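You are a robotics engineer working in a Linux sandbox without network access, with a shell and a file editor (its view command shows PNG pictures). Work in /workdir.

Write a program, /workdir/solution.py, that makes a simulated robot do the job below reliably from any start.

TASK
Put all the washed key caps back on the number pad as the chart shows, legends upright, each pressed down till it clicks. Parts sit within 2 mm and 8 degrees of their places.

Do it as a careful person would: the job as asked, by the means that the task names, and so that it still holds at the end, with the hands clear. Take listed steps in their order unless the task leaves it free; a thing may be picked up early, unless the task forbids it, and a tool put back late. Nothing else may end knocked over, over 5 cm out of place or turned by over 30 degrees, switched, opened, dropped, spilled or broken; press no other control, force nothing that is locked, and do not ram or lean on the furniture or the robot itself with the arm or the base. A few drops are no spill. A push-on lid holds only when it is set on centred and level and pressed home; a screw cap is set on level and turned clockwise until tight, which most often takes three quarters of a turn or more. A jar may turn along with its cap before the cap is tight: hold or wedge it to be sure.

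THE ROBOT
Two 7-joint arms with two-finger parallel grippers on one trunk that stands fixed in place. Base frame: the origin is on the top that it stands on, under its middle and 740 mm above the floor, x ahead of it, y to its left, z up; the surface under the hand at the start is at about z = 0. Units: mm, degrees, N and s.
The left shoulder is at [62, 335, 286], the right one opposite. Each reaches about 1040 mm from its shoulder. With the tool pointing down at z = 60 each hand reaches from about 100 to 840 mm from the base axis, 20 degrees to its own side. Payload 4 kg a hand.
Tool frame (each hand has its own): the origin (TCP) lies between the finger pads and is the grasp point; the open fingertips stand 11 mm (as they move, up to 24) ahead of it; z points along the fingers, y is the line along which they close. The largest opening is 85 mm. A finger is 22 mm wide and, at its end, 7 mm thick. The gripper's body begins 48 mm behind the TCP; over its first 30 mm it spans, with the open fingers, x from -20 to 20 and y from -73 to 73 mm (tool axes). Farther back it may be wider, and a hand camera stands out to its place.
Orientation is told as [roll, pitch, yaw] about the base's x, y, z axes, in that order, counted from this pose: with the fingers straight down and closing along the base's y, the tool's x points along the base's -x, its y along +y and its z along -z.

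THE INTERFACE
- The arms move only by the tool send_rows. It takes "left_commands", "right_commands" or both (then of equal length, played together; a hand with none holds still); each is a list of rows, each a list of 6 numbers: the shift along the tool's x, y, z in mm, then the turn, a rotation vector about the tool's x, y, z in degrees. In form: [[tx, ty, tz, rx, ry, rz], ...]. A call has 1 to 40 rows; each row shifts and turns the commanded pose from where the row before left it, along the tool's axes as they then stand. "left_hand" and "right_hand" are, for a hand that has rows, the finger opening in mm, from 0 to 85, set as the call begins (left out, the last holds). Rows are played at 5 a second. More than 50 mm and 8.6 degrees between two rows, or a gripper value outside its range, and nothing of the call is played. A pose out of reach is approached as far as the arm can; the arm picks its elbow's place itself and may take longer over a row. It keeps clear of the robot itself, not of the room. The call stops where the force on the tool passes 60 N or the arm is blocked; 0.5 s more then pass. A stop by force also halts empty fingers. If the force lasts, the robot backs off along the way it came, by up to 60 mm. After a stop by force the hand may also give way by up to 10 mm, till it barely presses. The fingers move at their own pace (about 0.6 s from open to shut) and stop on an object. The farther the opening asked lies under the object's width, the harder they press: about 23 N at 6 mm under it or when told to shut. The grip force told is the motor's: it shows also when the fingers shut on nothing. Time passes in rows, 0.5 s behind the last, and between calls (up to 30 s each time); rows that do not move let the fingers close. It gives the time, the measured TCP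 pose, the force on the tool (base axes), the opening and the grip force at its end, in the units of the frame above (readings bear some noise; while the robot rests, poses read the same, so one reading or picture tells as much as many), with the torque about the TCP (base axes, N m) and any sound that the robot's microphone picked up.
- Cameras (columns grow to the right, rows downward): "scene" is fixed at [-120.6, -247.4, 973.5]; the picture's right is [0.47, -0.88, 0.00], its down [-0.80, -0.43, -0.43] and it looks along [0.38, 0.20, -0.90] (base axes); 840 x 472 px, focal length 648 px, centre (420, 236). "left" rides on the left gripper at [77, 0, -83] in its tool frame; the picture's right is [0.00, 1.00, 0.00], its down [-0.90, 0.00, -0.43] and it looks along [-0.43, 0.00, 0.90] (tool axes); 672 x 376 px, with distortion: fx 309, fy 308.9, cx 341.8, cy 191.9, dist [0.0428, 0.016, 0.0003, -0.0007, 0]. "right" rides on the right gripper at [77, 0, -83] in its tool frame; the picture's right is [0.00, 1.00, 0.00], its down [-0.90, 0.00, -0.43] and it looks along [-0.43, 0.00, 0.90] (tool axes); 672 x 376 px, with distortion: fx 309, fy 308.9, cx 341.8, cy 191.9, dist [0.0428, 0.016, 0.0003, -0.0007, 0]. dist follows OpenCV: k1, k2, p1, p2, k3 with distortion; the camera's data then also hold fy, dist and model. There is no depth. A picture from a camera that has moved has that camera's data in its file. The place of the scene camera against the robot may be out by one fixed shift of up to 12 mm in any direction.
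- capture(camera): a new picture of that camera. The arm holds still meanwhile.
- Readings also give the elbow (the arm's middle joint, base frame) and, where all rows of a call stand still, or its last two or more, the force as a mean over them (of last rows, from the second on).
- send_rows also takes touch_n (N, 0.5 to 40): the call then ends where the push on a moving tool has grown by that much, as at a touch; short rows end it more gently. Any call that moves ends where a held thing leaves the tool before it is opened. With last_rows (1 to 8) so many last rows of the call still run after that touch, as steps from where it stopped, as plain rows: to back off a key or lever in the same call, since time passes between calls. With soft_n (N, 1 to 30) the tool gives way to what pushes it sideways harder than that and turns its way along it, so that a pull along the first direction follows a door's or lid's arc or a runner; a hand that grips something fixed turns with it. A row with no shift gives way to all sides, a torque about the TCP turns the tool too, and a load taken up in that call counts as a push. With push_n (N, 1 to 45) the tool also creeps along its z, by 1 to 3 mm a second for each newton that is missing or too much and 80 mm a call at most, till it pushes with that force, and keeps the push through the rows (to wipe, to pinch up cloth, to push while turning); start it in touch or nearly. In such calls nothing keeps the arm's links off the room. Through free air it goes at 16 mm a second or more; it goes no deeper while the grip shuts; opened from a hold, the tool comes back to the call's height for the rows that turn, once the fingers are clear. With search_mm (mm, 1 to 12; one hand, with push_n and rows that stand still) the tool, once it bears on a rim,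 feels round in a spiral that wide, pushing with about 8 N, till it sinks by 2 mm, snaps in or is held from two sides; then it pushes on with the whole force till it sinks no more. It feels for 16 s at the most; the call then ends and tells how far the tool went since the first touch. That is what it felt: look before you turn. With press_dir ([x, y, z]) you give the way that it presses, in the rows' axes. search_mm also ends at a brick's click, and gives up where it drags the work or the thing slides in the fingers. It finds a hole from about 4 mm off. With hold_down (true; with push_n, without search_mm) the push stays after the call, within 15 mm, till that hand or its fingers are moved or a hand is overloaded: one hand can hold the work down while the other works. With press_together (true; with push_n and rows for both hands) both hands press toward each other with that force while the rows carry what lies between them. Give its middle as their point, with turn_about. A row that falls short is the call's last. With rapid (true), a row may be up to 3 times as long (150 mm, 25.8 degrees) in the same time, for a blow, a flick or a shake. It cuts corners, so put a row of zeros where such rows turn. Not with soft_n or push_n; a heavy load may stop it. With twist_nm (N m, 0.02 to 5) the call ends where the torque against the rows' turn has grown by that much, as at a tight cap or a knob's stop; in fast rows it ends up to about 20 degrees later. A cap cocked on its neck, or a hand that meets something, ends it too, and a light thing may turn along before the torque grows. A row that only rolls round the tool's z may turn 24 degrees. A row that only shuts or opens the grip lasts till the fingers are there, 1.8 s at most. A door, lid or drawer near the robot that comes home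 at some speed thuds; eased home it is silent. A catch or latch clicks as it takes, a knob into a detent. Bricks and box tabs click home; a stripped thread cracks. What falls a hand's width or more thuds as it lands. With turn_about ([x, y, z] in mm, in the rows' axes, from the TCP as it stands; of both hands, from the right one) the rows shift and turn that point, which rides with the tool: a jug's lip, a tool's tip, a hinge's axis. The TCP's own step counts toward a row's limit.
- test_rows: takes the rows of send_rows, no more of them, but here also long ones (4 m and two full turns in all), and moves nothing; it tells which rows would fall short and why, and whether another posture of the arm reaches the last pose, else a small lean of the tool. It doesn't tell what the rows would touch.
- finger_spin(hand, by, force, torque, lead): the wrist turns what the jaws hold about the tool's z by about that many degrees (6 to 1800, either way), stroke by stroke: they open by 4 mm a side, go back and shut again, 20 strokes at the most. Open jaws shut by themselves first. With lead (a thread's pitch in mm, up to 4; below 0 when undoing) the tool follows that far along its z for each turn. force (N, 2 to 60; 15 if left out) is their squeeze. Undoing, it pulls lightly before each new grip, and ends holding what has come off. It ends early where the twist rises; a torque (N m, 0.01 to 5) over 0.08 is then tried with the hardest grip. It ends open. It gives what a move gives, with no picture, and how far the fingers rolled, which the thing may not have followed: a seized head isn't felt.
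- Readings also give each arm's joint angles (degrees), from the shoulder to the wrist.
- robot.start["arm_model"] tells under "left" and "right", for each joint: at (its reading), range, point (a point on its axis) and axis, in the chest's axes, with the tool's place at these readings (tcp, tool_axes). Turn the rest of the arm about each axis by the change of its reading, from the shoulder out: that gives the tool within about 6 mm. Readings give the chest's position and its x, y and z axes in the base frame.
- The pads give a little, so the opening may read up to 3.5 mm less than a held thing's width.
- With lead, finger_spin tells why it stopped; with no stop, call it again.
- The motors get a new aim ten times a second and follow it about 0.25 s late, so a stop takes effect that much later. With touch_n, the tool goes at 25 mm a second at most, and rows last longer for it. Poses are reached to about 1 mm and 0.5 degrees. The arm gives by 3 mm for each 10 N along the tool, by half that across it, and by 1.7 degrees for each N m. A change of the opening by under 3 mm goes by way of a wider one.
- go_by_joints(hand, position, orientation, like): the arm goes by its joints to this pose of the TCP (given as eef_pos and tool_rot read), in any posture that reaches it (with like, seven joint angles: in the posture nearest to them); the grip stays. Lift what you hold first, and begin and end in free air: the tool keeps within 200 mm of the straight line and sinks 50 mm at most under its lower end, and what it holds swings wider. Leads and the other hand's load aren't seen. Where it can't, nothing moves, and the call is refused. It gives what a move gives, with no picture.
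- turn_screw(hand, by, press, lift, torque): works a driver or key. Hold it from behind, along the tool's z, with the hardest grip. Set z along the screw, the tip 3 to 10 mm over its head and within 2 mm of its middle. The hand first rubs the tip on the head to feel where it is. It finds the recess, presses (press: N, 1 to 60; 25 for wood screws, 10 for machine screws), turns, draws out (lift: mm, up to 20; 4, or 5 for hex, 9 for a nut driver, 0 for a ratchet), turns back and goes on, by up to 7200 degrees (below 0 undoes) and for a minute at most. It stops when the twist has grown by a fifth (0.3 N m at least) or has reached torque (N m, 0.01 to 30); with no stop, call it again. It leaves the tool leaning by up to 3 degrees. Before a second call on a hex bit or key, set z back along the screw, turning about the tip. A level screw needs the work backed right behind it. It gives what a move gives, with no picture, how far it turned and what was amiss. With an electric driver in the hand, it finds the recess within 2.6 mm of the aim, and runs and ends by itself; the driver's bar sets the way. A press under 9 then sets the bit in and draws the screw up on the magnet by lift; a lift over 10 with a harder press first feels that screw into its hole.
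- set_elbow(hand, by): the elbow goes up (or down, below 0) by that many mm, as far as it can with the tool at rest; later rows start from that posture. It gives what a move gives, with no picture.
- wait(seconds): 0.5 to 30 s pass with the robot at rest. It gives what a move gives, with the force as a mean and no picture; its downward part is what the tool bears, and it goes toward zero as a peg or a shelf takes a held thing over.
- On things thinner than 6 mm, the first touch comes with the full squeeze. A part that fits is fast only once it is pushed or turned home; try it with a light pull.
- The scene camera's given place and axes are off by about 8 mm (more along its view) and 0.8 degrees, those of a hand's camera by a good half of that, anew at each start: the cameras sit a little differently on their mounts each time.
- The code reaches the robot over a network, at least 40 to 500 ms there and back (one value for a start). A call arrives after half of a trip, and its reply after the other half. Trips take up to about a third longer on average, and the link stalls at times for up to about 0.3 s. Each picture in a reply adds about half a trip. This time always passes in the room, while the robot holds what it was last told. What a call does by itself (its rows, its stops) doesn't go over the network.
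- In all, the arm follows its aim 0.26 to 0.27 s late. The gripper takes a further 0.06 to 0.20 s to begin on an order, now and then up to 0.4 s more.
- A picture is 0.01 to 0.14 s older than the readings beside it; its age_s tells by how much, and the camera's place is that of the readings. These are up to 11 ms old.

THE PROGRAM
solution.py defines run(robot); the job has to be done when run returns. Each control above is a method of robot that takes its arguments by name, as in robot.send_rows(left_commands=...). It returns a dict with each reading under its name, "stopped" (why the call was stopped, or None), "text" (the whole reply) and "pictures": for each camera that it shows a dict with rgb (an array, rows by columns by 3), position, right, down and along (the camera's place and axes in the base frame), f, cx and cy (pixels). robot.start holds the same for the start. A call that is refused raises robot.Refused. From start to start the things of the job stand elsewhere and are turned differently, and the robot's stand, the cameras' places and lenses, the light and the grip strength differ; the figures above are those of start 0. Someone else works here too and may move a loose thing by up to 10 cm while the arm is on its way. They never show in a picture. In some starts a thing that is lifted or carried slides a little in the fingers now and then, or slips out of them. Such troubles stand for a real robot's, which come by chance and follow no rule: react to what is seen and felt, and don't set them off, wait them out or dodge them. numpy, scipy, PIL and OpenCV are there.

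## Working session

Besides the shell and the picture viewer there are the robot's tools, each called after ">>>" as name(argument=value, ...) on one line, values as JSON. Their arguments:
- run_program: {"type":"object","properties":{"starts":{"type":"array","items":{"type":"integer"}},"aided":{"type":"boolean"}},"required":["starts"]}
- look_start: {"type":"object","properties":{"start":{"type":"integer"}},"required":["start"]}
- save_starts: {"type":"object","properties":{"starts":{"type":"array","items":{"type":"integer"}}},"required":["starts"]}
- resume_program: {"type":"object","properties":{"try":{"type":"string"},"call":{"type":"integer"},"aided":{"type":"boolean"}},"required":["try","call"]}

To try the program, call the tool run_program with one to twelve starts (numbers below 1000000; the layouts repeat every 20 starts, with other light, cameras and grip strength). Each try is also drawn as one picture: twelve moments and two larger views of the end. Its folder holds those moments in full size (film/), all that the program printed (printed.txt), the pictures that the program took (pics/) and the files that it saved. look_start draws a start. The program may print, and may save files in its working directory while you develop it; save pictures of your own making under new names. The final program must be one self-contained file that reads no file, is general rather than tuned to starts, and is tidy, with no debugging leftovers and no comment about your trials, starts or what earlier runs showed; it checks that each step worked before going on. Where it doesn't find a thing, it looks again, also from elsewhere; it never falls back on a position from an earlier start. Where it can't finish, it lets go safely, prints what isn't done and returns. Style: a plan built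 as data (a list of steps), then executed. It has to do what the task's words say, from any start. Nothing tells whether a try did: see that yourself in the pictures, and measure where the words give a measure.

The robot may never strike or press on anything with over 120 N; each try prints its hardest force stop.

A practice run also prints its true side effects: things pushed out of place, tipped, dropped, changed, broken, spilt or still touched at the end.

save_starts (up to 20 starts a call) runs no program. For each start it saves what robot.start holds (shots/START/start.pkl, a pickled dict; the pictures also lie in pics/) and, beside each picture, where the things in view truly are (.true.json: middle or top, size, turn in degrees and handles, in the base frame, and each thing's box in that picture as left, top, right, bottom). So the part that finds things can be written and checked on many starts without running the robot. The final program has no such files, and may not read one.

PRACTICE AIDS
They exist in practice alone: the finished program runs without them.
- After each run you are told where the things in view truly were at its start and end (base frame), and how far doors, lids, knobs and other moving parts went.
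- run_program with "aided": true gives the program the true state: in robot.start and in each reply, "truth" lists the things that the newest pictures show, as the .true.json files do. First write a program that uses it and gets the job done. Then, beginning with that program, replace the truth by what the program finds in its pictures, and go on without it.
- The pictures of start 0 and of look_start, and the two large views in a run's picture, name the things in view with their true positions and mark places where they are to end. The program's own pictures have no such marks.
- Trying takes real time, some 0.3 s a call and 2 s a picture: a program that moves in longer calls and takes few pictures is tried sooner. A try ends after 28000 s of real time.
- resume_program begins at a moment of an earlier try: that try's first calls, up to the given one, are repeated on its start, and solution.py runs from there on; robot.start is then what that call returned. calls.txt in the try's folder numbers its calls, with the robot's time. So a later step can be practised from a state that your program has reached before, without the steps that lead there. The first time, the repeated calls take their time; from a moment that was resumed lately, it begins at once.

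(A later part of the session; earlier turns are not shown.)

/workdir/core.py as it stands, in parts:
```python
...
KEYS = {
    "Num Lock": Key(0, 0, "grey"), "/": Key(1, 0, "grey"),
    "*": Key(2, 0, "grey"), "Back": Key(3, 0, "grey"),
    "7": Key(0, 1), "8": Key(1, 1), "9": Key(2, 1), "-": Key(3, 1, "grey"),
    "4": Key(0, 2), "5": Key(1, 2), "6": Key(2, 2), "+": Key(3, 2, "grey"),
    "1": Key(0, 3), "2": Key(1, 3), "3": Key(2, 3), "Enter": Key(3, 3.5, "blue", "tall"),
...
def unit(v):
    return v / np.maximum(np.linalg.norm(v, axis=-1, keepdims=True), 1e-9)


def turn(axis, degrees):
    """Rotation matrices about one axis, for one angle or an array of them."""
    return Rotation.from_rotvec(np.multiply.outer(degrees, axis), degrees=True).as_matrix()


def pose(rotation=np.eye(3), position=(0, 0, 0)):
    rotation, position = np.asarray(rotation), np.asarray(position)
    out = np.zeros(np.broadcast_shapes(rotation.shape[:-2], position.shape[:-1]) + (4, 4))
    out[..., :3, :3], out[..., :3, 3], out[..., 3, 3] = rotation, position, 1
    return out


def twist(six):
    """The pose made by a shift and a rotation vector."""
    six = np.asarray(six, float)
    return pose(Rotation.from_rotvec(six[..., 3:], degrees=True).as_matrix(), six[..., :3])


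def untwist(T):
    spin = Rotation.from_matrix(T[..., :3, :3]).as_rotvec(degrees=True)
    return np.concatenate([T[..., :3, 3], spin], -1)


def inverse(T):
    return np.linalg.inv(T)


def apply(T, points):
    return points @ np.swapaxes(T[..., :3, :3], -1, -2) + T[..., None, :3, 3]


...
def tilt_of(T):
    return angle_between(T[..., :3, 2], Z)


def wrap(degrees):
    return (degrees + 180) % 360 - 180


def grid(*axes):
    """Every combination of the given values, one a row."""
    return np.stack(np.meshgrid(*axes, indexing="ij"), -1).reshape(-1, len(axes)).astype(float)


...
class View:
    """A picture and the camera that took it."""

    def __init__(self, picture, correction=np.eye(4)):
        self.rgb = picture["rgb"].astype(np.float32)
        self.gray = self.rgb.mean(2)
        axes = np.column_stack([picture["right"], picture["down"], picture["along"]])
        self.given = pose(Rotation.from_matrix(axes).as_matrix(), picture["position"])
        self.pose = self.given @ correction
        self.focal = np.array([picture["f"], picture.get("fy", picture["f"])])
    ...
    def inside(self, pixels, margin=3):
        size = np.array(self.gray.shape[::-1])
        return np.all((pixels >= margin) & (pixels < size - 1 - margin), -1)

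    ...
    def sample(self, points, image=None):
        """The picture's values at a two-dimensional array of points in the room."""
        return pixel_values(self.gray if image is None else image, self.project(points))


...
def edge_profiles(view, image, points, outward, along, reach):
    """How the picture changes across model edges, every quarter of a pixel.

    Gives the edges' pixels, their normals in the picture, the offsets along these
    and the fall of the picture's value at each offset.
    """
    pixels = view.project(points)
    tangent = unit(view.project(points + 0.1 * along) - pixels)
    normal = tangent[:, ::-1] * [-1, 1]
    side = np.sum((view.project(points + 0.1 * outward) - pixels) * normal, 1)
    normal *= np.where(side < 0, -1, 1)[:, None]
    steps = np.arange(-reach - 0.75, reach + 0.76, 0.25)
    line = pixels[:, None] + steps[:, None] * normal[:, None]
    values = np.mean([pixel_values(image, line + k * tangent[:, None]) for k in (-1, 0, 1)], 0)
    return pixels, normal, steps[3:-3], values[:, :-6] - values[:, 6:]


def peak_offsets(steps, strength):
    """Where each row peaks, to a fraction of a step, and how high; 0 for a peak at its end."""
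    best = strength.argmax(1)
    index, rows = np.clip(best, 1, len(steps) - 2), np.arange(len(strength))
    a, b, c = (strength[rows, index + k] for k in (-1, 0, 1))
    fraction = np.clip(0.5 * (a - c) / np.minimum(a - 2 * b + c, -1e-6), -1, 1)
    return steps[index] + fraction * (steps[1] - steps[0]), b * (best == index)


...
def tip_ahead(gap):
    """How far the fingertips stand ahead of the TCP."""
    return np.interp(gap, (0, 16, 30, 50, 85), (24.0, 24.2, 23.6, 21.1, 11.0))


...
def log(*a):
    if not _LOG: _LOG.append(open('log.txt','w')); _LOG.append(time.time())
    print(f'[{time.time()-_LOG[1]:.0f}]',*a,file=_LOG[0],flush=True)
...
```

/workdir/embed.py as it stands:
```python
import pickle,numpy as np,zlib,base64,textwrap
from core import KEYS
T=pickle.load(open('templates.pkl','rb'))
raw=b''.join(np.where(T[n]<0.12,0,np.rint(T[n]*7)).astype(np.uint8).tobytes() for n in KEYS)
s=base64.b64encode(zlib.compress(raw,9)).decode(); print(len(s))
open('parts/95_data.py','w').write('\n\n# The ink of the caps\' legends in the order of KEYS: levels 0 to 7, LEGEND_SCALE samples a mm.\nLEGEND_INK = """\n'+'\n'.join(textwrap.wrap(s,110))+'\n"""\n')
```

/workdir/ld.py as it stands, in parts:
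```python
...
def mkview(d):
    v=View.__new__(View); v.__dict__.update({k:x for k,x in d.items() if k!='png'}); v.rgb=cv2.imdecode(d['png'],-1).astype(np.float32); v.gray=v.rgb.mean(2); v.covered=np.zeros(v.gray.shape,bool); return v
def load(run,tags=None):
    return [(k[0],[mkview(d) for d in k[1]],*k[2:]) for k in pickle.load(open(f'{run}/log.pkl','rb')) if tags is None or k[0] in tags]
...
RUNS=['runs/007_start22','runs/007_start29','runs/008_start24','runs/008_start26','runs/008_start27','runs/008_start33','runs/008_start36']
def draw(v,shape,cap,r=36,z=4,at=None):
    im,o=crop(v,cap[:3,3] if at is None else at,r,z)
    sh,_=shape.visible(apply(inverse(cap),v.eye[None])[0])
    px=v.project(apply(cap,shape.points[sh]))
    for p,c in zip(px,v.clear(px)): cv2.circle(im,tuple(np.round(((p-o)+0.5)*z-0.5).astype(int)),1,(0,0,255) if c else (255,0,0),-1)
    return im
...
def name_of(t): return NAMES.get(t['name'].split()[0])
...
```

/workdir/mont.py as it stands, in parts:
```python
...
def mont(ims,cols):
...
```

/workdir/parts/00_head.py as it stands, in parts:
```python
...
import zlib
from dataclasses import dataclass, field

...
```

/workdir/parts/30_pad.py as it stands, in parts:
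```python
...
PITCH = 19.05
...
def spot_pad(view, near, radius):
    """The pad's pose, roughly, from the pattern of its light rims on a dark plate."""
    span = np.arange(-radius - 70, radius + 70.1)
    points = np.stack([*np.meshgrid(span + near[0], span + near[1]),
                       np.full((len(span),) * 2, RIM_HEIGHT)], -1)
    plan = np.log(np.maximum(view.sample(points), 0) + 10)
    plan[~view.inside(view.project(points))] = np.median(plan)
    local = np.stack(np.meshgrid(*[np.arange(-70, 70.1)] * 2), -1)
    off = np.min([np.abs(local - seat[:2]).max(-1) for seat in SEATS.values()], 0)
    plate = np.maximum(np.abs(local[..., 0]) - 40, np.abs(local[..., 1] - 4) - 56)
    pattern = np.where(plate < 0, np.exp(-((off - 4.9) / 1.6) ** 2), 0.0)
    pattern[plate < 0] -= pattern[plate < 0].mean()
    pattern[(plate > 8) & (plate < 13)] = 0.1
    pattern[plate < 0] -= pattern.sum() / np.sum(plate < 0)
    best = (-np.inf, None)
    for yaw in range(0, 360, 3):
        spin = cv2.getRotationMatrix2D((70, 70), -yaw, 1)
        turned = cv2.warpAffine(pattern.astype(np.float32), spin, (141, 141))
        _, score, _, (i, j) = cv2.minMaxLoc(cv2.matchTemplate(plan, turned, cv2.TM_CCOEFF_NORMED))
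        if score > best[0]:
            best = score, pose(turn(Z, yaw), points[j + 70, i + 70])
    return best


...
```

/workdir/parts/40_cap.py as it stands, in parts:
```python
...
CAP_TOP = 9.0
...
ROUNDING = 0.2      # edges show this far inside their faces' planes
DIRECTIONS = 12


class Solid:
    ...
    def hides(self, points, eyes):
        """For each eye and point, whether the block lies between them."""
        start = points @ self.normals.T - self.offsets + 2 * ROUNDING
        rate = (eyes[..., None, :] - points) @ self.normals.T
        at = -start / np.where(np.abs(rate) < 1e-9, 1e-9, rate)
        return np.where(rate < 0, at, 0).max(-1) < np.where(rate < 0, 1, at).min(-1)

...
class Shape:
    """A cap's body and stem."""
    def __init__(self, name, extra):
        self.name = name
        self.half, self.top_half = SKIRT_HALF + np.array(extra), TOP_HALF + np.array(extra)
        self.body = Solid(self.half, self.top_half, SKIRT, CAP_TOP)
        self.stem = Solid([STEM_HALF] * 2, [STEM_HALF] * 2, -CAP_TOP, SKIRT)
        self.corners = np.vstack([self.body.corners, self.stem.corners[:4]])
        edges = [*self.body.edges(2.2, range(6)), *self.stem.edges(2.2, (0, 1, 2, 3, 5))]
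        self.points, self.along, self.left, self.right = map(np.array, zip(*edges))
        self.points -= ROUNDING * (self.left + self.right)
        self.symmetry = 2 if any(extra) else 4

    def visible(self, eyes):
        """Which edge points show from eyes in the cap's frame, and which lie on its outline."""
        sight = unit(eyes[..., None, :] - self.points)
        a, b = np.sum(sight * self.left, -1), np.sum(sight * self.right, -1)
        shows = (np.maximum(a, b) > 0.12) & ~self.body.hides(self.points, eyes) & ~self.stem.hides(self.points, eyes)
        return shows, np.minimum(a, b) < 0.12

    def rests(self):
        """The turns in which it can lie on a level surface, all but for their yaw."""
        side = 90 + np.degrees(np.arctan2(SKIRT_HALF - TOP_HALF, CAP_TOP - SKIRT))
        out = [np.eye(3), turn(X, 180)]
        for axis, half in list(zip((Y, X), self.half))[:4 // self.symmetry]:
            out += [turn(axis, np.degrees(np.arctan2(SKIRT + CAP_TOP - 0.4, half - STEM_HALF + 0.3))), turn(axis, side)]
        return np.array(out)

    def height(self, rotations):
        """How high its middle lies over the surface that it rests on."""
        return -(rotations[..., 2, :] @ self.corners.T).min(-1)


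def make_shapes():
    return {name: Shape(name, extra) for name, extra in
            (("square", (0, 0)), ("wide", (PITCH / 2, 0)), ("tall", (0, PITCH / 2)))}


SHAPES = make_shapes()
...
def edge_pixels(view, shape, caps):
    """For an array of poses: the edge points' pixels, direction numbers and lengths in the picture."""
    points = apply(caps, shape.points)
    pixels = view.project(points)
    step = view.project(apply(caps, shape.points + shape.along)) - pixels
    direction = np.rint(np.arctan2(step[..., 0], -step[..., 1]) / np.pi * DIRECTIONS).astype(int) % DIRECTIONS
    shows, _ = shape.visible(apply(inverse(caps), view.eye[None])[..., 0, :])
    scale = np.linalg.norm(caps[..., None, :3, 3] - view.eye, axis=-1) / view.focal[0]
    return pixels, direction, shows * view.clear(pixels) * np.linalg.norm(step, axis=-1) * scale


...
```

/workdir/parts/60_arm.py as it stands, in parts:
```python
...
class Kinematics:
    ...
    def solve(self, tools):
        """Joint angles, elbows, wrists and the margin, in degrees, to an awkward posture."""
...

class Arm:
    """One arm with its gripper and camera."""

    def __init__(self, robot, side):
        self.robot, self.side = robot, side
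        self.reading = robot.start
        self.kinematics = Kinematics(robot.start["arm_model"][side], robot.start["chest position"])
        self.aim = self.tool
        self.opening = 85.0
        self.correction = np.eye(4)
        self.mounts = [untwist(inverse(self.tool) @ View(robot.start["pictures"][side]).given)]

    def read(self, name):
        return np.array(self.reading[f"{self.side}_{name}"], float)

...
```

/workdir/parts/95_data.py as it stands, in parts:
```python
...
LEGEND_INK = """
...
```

View /workdir/v/a.png

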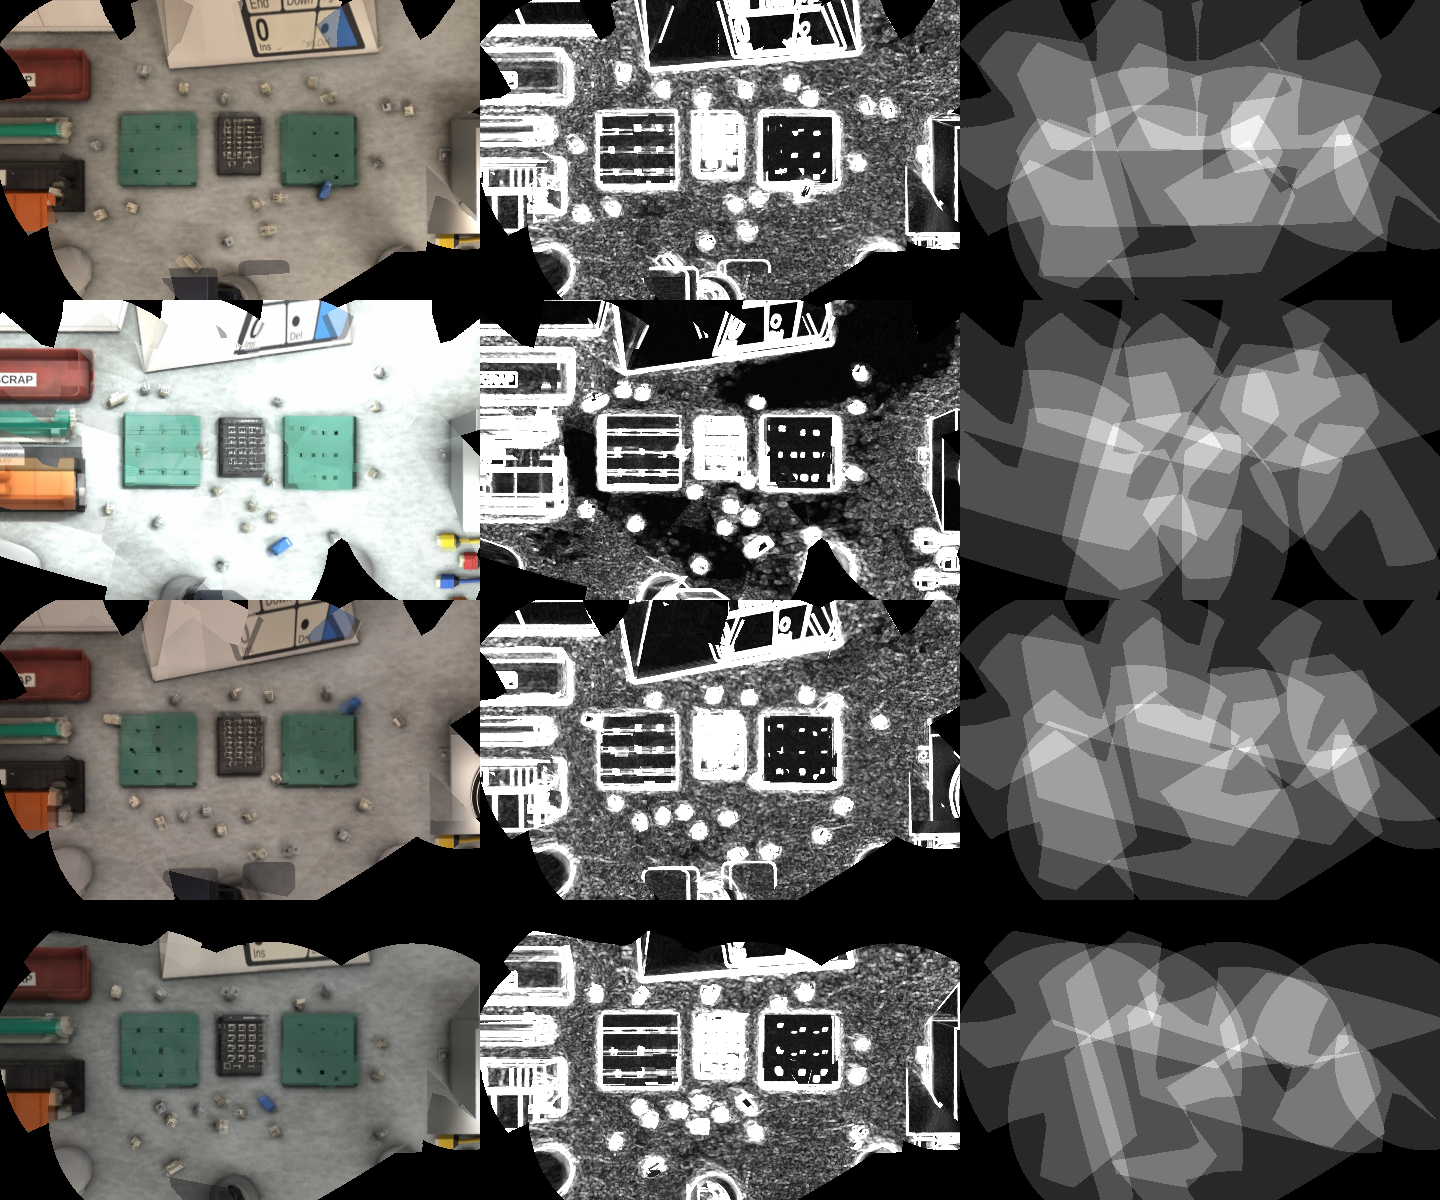

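```bash
cd /workdir
cat > parts/20_view.py <<'E'


# ---------------------------------------------------------------- pictures

DIRECTIONS = 12


class View:
    """A picture and the camera that took it."""

    def __init__(self, picture, correction=np.eye(4)):
        self.rgb = picture["rgb"].astype(np.float32)
        self.gray = self.rgb.mean(2)
        axes = np.column_stack([picture["right"], picture["down"], picture["along"]])
        self.given = pose(Rotation.from_matrix(axes).as_matrix(), picture["position"])
        self.pose = self.given @ correction
        self.focal = np.array([picture["f"], picture.get("fy", picture["f"])])
        self.centre = np.array([picture["cx"], picture["cy"]])
        self.lens = picture.get("dist", np.zeros(5))
        self.covered = np.zeros(self.gray.shape, np.uint8)

    @property
    def eye(self):
        return self.pose[:3, 3]

    def project(self, points):
        q = (points - self.eye) @ self.pose[:3, :3]
        depth = np.maximum(q[..., 2], 1.0)
        x, y = np.clip(q[..., 0] / depth, -3, 3), np.clip(q[..., 1] / depth, -3, 3)
        k1, k2, p1, p2, k3 = self.lens
        r2 = x * x + y * y
        gain = 1 + r2 * (k1 + r2 * (k2 + r2 * k3))
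        u = x * gain + 2 * p1 * x * y + p2 * (r2 + 2 * x * x)
        v = y * gain + 2 * p2 * x * y + p1 * (r2 + 2 * y * y)
        return np.stack([u, v], -1) * self.focal + self.centre

    def scale(self, points):
        """Pixels for each mm, at the points."""
        return self.focal[0] / np.maximum((points - self.eye) @ self.pose[:3, 2], 1.0)

    def cover(self, corners):
        """Marks what a convex thing with these corners hides."""
        cv2.fillConvexPoly(self.covered, cv2.convexHull(np.int32(self.project(corners))), 1)

    def clear(self, pixels):
        """Whether the pixels lie well inside the picture and are not covered."""
        last = np.subtract(self.gray.shape[::-1], 1)
        index = np.clip(np.rint(pixels), 0, last).astype(int)
        return np.all((index > 2) & (index < last - 2), -1) & (self.covered[index[..., 1], index[..., 0]] == 0)

    def sample(self, points, image=None):
        """The picture's values at a two-dimensional array of points in the room."""
        return pixel_values(self.gray if image is None else image, self.project(points))

    @cached_property
    def slopes(self):
        """The products xx, xy and yy of the picture's slopes, relative to its brightness."""
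        tones = cv2.GaussianBlur(np.log(self.rgb + 25), None, 0.8)
        dx, dy = (cv2.Sobel(tones, cv2.CV_32F, k, 1 - k) / 8 for k in (1, 0))
        return [cv2.GaussianBlur(part.mean(2), None, 0.5) for part in (dx * dx, dx * dy, dy * dy)]

    @cached_property
    def edges(self):
        """For each direction and pixel, how clearly an edge with that normal passes, from 0 to 255."""
        xx, xy, yy = self.slopes
        angles = np.linspace(0, 2 * np.pi, DIRECTIONS, endpoint=False, dtype=np.float32)[:, None, None]
        energy = xx + yy + 1e-12
        aligned = np.maximum(((xx - yy) * np.cos(angles) + 2 * xy * np.sin(angles)) / energy, 0) ** 2
        return (255 * aligned * energy / (energy + 0.018 ** 2)).astype(np.uint8)


def pixel_values(image, pixels):
    return cv2.remap(image, pixels.astype(np.float32), None, cv2.INTER_CUBIC,
                     borderMode=cv2.BORDER_REPLICATE)


def edge_profiles(view, image, points, outward, along, reach):
    """How the picture changes across model edges, every quarter of a pixel.

    Gives the edges' pixels, their normals in the picture, the offsets along these
    and the fall of the picture's value at each offset.
    """
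    pixels = view.project(points)
    tangent = unit(view.project(points + 0.1 * along) - pixels)
    normal = tangent[:, ::-1] * [-1, 1]
    side = np.sum((view.project(points + 0.1 * outward) - pixels) * normal, 1)
    normal *= np.where(side < 0, -1, 1)[:, None]
    steps = np.arange(-reach - 0.75, reach + 0.76, 0.25)
    line = pixels[:, None] + steps[:, None] * normal[:, None]
    values = np.mean([pixel_values(image, line + k * tangent[:, None]) for k in (-1, 0, 1)], 0)
    return pixels, normal, steps[3:-3], values[:, :-6] - values[:, 6:]


def peak_offsets(steps, strength):
    """Where each row peaks, to a fraction of a step, and how high; 0 for a peak at its end."""
    best = strength.argmax(1)
    index, rows = np.clip(best, 1, len(steps) - 2), np.arange(len(strength))
    a, b, c = (strength[rows, index + k] for k in (-1, 0, 1))
    fraction = np.clip(0.5 * (a - c) / np.minimum(a - 2 * b + c, -1e-6), -1, 1)
    return steps[index] + fraction * (steps[1] - steps[0]), b * (best == index)


@dataclass
class Marks:
    """Points of a thing, and for each a line in a picture on which it was seen to lie."""
    view: View
    local: np.ndarray
    pixels: np.ndarray
    normals: np.ndarray
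    weights: np.ndarray

    def misses(self, placed):
        return np.sum((self.view.project(apply(placed, self.local)) - self.pixels) * self.normals, -1)


def align(measure, placed, prior, reaches):
    """Fits a pose to the marks that measure(pose, reach) finds within each reach in turn.

    prior(poses) gives further errors, each in units of its spread.
    """
    probes = twist(np.vstack([np.zeros(6), 0.01 * np.eye(6)]))
    for reach in reaches:
        found = measure(placed, reach)
        weights = np.concatenate([marks.weights for marks in found])
        for _ in range(3):
            errors = np.hstack([marks.misses(placed @ probes) for marks in found] + [prior(placed @ probes)])
            miss, slope = errors[0], (errors[1:] - errors[0]) / 0.01
            trust = np.ones(len(miss))
            trust[:len(weights)] = 2 * weights / (1 + (miss[:len(weights)] / (0.3 + reach / 2)) ** 2)
            step = np.linalg.solve(slope * trust @ slope.T + 0.02 * np.eye(6), slope * trust @ miss)
            placed = placed @ twist(-step)
    return placed


def near_pose(expected, spread):
    """A prior that holds a pose near the expected one; the spreads go by the base's axes."""
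    def prior(placed):
        change = pose(placed[..., :3, :3] @ expected[:3, :3].T, placed[..., :3, 3] - expected[:3, 3])
        return untwist(change) / spread
    return prior
E
sed -i 's/^from dataclasses import dataclass, field/from dataclasses import dataclass, field, replace\nfrom functools import cache, cached_property/' parts/00_head.py
python3 - <<'E'
p='/workdir/parts/40_cap.py'; s=open(p).read()
s=s[:s.index('def make_shapes')].replace("DIRECTIONS = 12\n","LEGEND_SCALE = 3\n")
s=s.replace('''        self.symmetry = 2 if any(extra) else 4
''','''        self.symmetry = 2 if any(extra) else 4
        x, y = (np.arange(-n, n + 1) / LEGEND_SCALE for n in np.floor((self.top_half - 0.6) * LEGEND_SCALE))
        self.face = np.stack([*np.meshgrid(x, -y), np.full((len(y), len(x)), CAP_TOP)], -1)
''')
s=s.replace('''        """Which edge points show from eyes in the cap's frame, and which lie on its outline."""
        sight = unit(eyes[..., None, :] - self.points)
        a, b = np.sum(sight * self.left, -1), np.sum(sight * self.right, -1)
        shows = (np.maximum(a, b) > 0.12) & ~self.body.hides(self.points, eyes) & ~self.stem.hides(self.points, eyes)
        return shows, np.minimum(a, b) < 0.12
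''','''        """Which edge points show from eyes in the cap's frame."""
        sight = unit(eyes[..., None, :] - self.points)
        facing = np.maximum(np.sum(sight * self.left, -1), np.sum(sight * self.right, -1)) > 0.12
        return facing & ~self.body.hides(self.points, eyes) & ~self.stem.hides(self.points, eyes)
''')
s=s.replace('''    def height(self''','''    def turns(self, step):
        """Its resting turns at every yaw that makes a difference."""
        return np.concatenate([turn(Z, np.arange(0, 360 / (self.symmetry if i < 2 else 1), step)) @ rest
                               for i, rest in enumerate(self.rests())])

    def height(self''')
s+='''SHAPES = {name: Shape(name, extra) for name, extra in
          (("square", (0, 0)), ("wide", (PITCH / 2, 0)), ("tall", (0, PITCH / 2)))}


@dataclass(eq=False)
class Cap:
    """A cap as it was seen. Its name, and with it the way its legend points, may be unknown."""
    shape: Shape
    pose: np.ndarray
    name: str = None
    match: float = 0.0      # how well the legend matches
    share: float = 0.0      # how much of its edges the pictures bear out
    score: float = 0.0      # all the evidence, to compare guesses

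    @property
    def centre(self):
        return self.pose[:3, 3]

    @property
    def sure(self):
        return (self.name is not None and self.share > 0.3) or (self.score > 7 and self.share > 0.5)


def edge_pixels(view, shape, placed):
    """For poses of a cap: its edge points' pixels, direction numbers and lengths as seen."""
    points = apply(placed, shape.points)
    pixels = view.project(points)
    step = view.project(apply(placed, shape.points + shape.along)) - pixels
    direction = np.rint(np.arctan2(step[..., 0], -step[..., 1]) / np.pi * DIRECTIONS).astype(int) % DIRECTIONS
    shows = shape.visible(apply(inverse(placed), view.eye[None])[..., 0, :]) & view.clear(pixels)
    return pixels, direction, shows * np.minimum(np.linalg.norm(step, axis=-1) / view.scale(points), 1)


def search_cap(views, shape, rotations, places, resting=True):
    """For each turn, its best score and pose; resting places lie under the cap, others in its middle."""
    lifts = np.outer(shape.height(rotations) * resting, Z)
    middle = places.mean(0) + lifts
    total = np.zeros((len(rotations), len(places)), np.float32)
    for view in views:
        pixels, direction, length = edge_pixels(view, shape, pose(rotations, middle))
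        shifts = view.project(places + lifts[:, None]) - view.project(middle[:, None])
        reach = int(np.abs(shifts).max()) + 2
        if reach > 150 or not length.any():
            continue
        low = np.floor(pixels[length > 0].min(0)).astype(int) - reach
        size = np.ceil(pixels[length > 0].max(0)).astype(int) + reach + 1 - low
        cut = np.float32([[1, 0, -low[0]], [0, 1, -low[1]]])
        maps = np.array([cv2.GaussianBlur(np.float32(cv2.warpAffine(plane, cut, size)) / 255 - 0.2, None,
                                          0.55 * view.scale(middle[0])) for plane in view.edges])
        windows = np.lib.stride_tricks.sliding_window_view(maps, (2 * reach + 1,) * 2, (1, 2))
        corner = np.rint(pixels).astype(int) - low - reach
        for i, shown in enumerate(length > 0):
            stack = windows[direction[i, shown], corner[i, shown, 1], corner[i, shown, 0]]
            scores = np.tensordot(np.float32(length[i, shown]), stack, 1)
            total[i] += pixel_values(scores, shifts[i][None] + reach)[0]
    return total.max(1) / len(views), pose(rotations, places[total.argmax(1)] + lifts)


def edge_marks(view, shape, placed, reach):
    """Measures a cap's edges within reach (mm) of where the pose puts them."""
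    shows = shape.visible(apply(inverse(placed), view.eye[None])[0])
    reach = np.clip(round(reach * view.scale(placed[:3, 3]) * 4) / 4, 1.25, 10)
    outward, along = (part @ placed[:3, :3].T for part in (shape.left + shape.right, shape.along))
    pixels, normals, steps, fall = edge_profiles(view, view.rgb, apply(placed, shape.points), outward, along, reach)
    change = np.sqrt(np.mean(fall ** 2, -1)) / (pixel_values(view.gray, pixels[:, None]) + 25)
    offset, strength = peak_offsets(steps, change * np.exp(-0.3 * (steps / reach) ** 2))
    weights = shows * view.clear(pixels) * strength / (strength + 0.04)
    return Marks(view, shape.points, pixels + offset[:, None] * normals, normals, weights)


# ---------------------------------------------------------------- the legends

@cache
def legends():
    """For each cap, where its top is lighter (above 0) or darker than its ground."""
    ink = np.frombuffer(zlib.decompress(base64.b64decode(LEGEND_INK)), np.uint8).astype(np.float32) / 7
    out = {}
    for name, key in KEYS.items():
        rows, columns, _ = SHAPES[key.shape].face.shape
        out[name] = ink[:rows * columns].reshape(rows, columns) * (1 if key.colour == "blue" else -1)
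        ink = ink[rows * columns:]
    return out


def top_face(view, shape, placed):
    """A cap's top as the picture shows it, its blur along x and y, and how squarely it is seen."""
    points = apply(placed, shape.face.reshape(-1, 3)).reshape(shape.face.shape)
    pixels = view.project(points)
    stretch = np.array([np.linalg.norm(np.diff(pixels, axis=k), axis=-1).mean() for k in (1, 0)])
    blur = np.sqrt(np.clip((0.75 / (stretch + 1e-6)) ** 2 - 1.1, 0.1, 50))
    facing = unit(view.eye - points.mean((0, 1))) @ placed[:3, 2]
    return pixel_values(view.gray, pixels), blur, max(facing - 0.3, 0) * (view.clear(pixels).mean() > 0.85)


def read_legend(views, cap):
    """The cap with its name and its true turn, if its legend is plain; also how well its top shows."""
    options = [(name, quarter) for name, key in KEYS.items() for quarter in range(4)
               if np.rot90(legends()[name], quarter).shape == cap.shape.face.shape[:2]]
    total, shown = np.zeros(len(options)), 0.0
    for view in views:
        face, blur, weight = top_face(view, cap.shape, cap.pose)
        if weight > 0:
            shown += weight
            face = cv2.copyMakeBorder(face[1:-1, 1:-1], 3, 3, 3, 3, cv2.BORDER_REPLICATE)
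            for i, (name, quarter) in enumerate(options):
                ink = cv2.GaussianBlur(np.rot90(legends()[name], quarter).copy(), None, blur[0], sigmaY=blur[1])
                total[i] += weight * cv2.matchTemplate(face, ink, cv2.TM_CCOEFF_NORMED).max()
    second, best = np.argsort(total)[-2:]
    match, margin = np.array([total[best], total[best] - total[second]]) / max(shown, 1e-6)
    if match < 0.7 or margin < 0.25 * (1 - match) + 0.01 or shown < 0.15:
        return replace(cap, name=None, match=match), shown
    name, quarter = options[best]
    return Cap(SHAPES[KEYS[name].shape], cap.pose @ pose(turn(Z, 90 * quarter)), name, match), shown


def legend_marks(view, name, placed):
    """Measures where the strokes of a legend lie, from the shades along them."""
    shape = SHAPES[KEYS[name].shape]
    _, blur, weight = top_face(view, shape, placed)
    ink = cv2.GaussianBlur(legends()[name], None, blur[0], sigmaY=blur[1])
    near = cv2.dilate(np.abs(ink), np.ones((3, 3))) > 0.15
    near[[0, 1, -2, -1]] = near[:, [0, 1, -2, -1]] = False
    local, ink = shape.face[near], ink[near]
    pixels = view.project(apply(placed, local))
    shade, *around = pixel_values(view.gray, pixels + np.array([(0, 0), *np.eye(2), *-np.eye(2)])[:, None] / 2)
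    slope = np.subtract(around[:2], around[2:]).T
    gain, ground = np.polyfit(ink, shade, 1)
    size = np.linalg.norm(slope, axis=1) + 1e-3
    offset = np.clip((gain * ink + ground - shade) / size, -2, 2)
    likeness = gain * ink.std() / (shade.std() + 1e-3)
    weights = 30 * weight * (likeness > 0.6) * view.clear(pixels) * size ** 2 / np.sum(size ** 2)
    return Marks(view, local, pixels + offset[:, None] * unit(slope), unit(slope), weights)


def fit_cap(views, cap, spread=(30, 30, 30, 30, 30, 30), reaches=(1.5, 1.0, 0.6, 0.4)):
    """Fits the cap's pose to its edges and its legend, and weighs the evidence for it."""
    def measure(placed, reach):
        marks = [edge_marks(view, cap.shape, placed, reach) for view in views]
        return marks + [legend_marks(view, cap.name, placed) for view in views if cap.name]

    prior = near_pose(cap.pose, spread)
    cap, shown = read_legend(views, replace(cap, pose=align(measure, cap.pose, prior, reaches)))
    if cap.name:
        cap.pose = align(measure, cap.pose, near_pose(cap.pose, spread), (0.6, 0.4))
    found = whole = 1e-6
    for view in views:
        pixels, direction, length = edge_pixels(view, cap.shape, cap.pose)
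        column, row = np.rint(pixels[length > 0]).astype(int).T
        found += length[length > 0] @ view.edges[direction[length > 0], row, column] / 255
        whole += length.sum()
    cap.share = found / (whole + 1e-3)
    cap.score = (found - 0.3 * whole) / len(views) + 30 * (cap.match - 0.65) * min(2 * shown / len(views), 1)
    return cap


def distinct(shape, scores, poses, count):
    """The best few poses that differ clearly from each other."""
    chosen = []
    for placed in poses[np.argsort(-scores)[:150]]:
        corners = apply(placed, shape.corners)
        if all(np.linalg.norm(corners[:, None] - other, axis=-1).min(1).max() > 4 for _, other in chosen):
            chosen.append((placed, corners))
    return [placed for placed, _ in chosen[:count]]


def locate_cap(views, places, guesses=3, step=6):
    """The cap that best explains the pictures, resting on one of the places."""
    found = []
    for shape in (SHAPES["square"], SHAPES["wide"]):
        scores, poses = search_cap(views, shape, shape.turns(step), places)
        found += [fit_cap(views, Cap(shape, placed), (3, 3, 2, 3, 3, 10))
                  for placed in distinct(shape, scores, poses, guesses)]
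    return max(found, key=lambda cap: cap.score)
'''
open(p,'w').write(s)
p='/workdir/parts/30_pad.py'; s=open(p).read()
s=s.replace("view.inside(","view.clear(")
open(p,'w').write(s)
p='/workdir/ld.py'; s=open(p).read()
s=s.replace("sh,_=shape.visible","sh=shape.visible").replace("v.covered=np.zeros(v.gray.shape,bool)","v.covered=np.zeros(v.gray.shape,np.uint8); cover_fingers(v)")
open(p,'w').write(s)
p='/workdir/parts/60_arm.py'; s=open(p).read()
s=s.replace('''class Arm:''','''def cover_fingers(view):
    """Marks what the fingers hide from their own hand's camera."""
    half = view.gap / 2
    finger = np.vstack([grid((-12, 12), (half - 0.5, half + 9), (tip_ahead(view.gap) + 1,)),
                        grid((-20, 20), (max(half - 12, 0), half + 38), (-32,))])
    for side in (1, -1):
        view.cover(apply(view.tool, finger * [1, side, 1]))


class Arm:''')
open(p,'w').write(s)
E
./build.sh mains/collect.py; cat > t3.py <<'E'
from ld import *
import time
ims=[]; out=[]
for run in RUNS:
    for tag,views,t in load(run,['cap']):
        if len(views)<2 or not name_of(t): continue
        views=views[:2]; t0=time.time()
        places=grid(np.arange(-10,10.1),np.arange(-10,10.1),(0,5))+[*t['centre'][:2],0]+[2,-2,0]
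        c=locate_cap(views,places)
        yaw=np.degrees(np.arctan2(c.pose[1,0],c.pose[0,0]))
        bad=(not c.sure) or (t['tilt']<60 and c.name!=name_of(t)) or np.linalg.norm(c.centre-t['centre'])>2.5 or abs(tilt_of(c.pose)-t['tilt'])>4 or (t['tilt']<30 and abs(wrap(yaw-t['yaw']))>2)
        print('BAD' if bad else 'ok',run[-2:],name_of(t),c.name,f'{c.score:.1f} {c.share:.2f} {c.match:.2f}',(c.centre-t['centre']).round(1),round(float(tilt_of(c.pose)),1),t['tilt'],f'yaw {wrap(yaw-t["yaw"]):.1f} {time.time()-t0:.2f}s')
        out.append((run,t,c.pose))
        if bad: ims+=[draw(v,c.shape,c.pose,36,3) for v in views]
if ims: cv2.imwrite('v/a.png',mont(ims,8))
E
python3 t3.py > t3.txt; grep -c ok t3.txt; grep BAD t3.txt; sort -k5 -n t3.txt | awk 'NR<=12'; awk 'NR%12==0' t3.txt
```

```text
116
BAD 29 2 2 30.7 0.82 0.95 [ 0.6  0.2 -0.7] 0.4 0 yaw 2.0 1.34s
BAD 29 8 8 29.3 0.78 0.96 [ 0.3  0.8 -0.8] 0.5 0 yaw 2.5 1.04s
BAD 27 / / 16.3 0.57 0.95 [-0.1  0.2 -0.9] 0.7 0 yaw 2.7 1.46s
BAD 33 7 None 5.4 0.43 0.65 [-0.5 -0.  -0.3] 0.1 0 yaw 90.3 1.36s
ok 22 Num Lock Num Lock 23.1 0.65 0.93 [-0.4  0.3 -1.3] 0.4 0 yaw 0.1 1.68s
ok 24 Num Lock Num Lock 24.3 0.79 0.90 [-0.9 -0.3  0.1] 2.1 0 yaw 0.4 1.02s
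ok 26 Num Lock Num Lock 19.1 0.59 0.92 [-0.   1.  -0.8] 0.6 0 yaw 0.2 1.33s
ok 27 Num Lock Num Lock 26.7 0.73 0.94 [ 0.3  0.5 -0.9] 0.7 0 yaw 0.7 1.11s
ok 29 Num Lock Num Lock 23.7 0.71 0.93 [ 0.5  0.6 -0.5] 0.7 0 yaw 0.4 1.46s
ok 33 Num Lock Num Lock 20.4 0.62 0.91 [-0.8 -0.2 -0.2] 0.7 0 yaw 1.1 1.45s
ok 36 Num Lock Num Lock 29.8 0.79 0.95 [ 0.7  0.1 -0.5] 0.9 0 yaw 0.7 1.20s
BAD 33 7 None 5.4 0.43 0.65 [-0.5 -0.  -0.3] 0.1 0 yaw 90.3 1.36s
ok 29 * None 13.5 0.58 0.00 [ 0.4  0.8 -1.1] 97.9 97 yaw 179.3 1.19s
BAD 27 / / 16.3 0.57 0.95 [-0.1  0.2 -0.9] 0.7 0 yaw 2.7 1.46s
ok 24 / / 16.3 0.49 0.93 [-0.3 -0.2 -0.2] 3.1 0 yaw 0.7 1.27s
ok 29 5 None 16.7 0.68 0.00 [ 0.4  0.8 -0.7] 97.0 97 yaw -91.2 1.22s
ok 22 Enter Enter 44.3 0.85 0.97 [-0.8 -1.1 -0.7] 0.6 0 yaw -0.1 2.35s
ok 29 3 3 27.6 0.78 0.97 [ 0.3  0.6 -0.6] 0.4 0 yaw 1.2 2.09s
ok 24 Del Del 27.6 0.78 0.95 [-0.5  0.   0. ] 1.4 0 yaw -0.4 1.25s
ok 24 Enter Enter 40.9 0.83 0.93 [-1.1 -0.5  0.1] 0.1 0 yaw 0.4 1.54s
ok 26 Num Lock Num Lock 19.1 0.59 0.92 [-0.   1.  -0.8] 0.6 0 yaw 0.2 1.33s
ok 27 8 8 30.0 0.79 0.97 [ 0.4  0.4 -1.3] 0.7 0 yaw 1.3 0.99s
BAD 27 / / 16.3 0.57 0.95 [-0.1  0.2 -0.9] 0.7 0 yaw 2.7 1.46s
ok 33 + + 26.1 0.71 0.98 [-0.7 -0.6 -0.1] 1.7 0 yaw 0.3 1.31s
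ok 36 - - 23.7 0.68 0.98 [ 0.2 -0.1 -0.6] 1.7 0 yaw 0.3 1.11s
ok 36 5 5 31.0 0.82 0.98 [ 0.8 -0.4 -0.4] 0.8 0 yaw -0.3 1.70s
```

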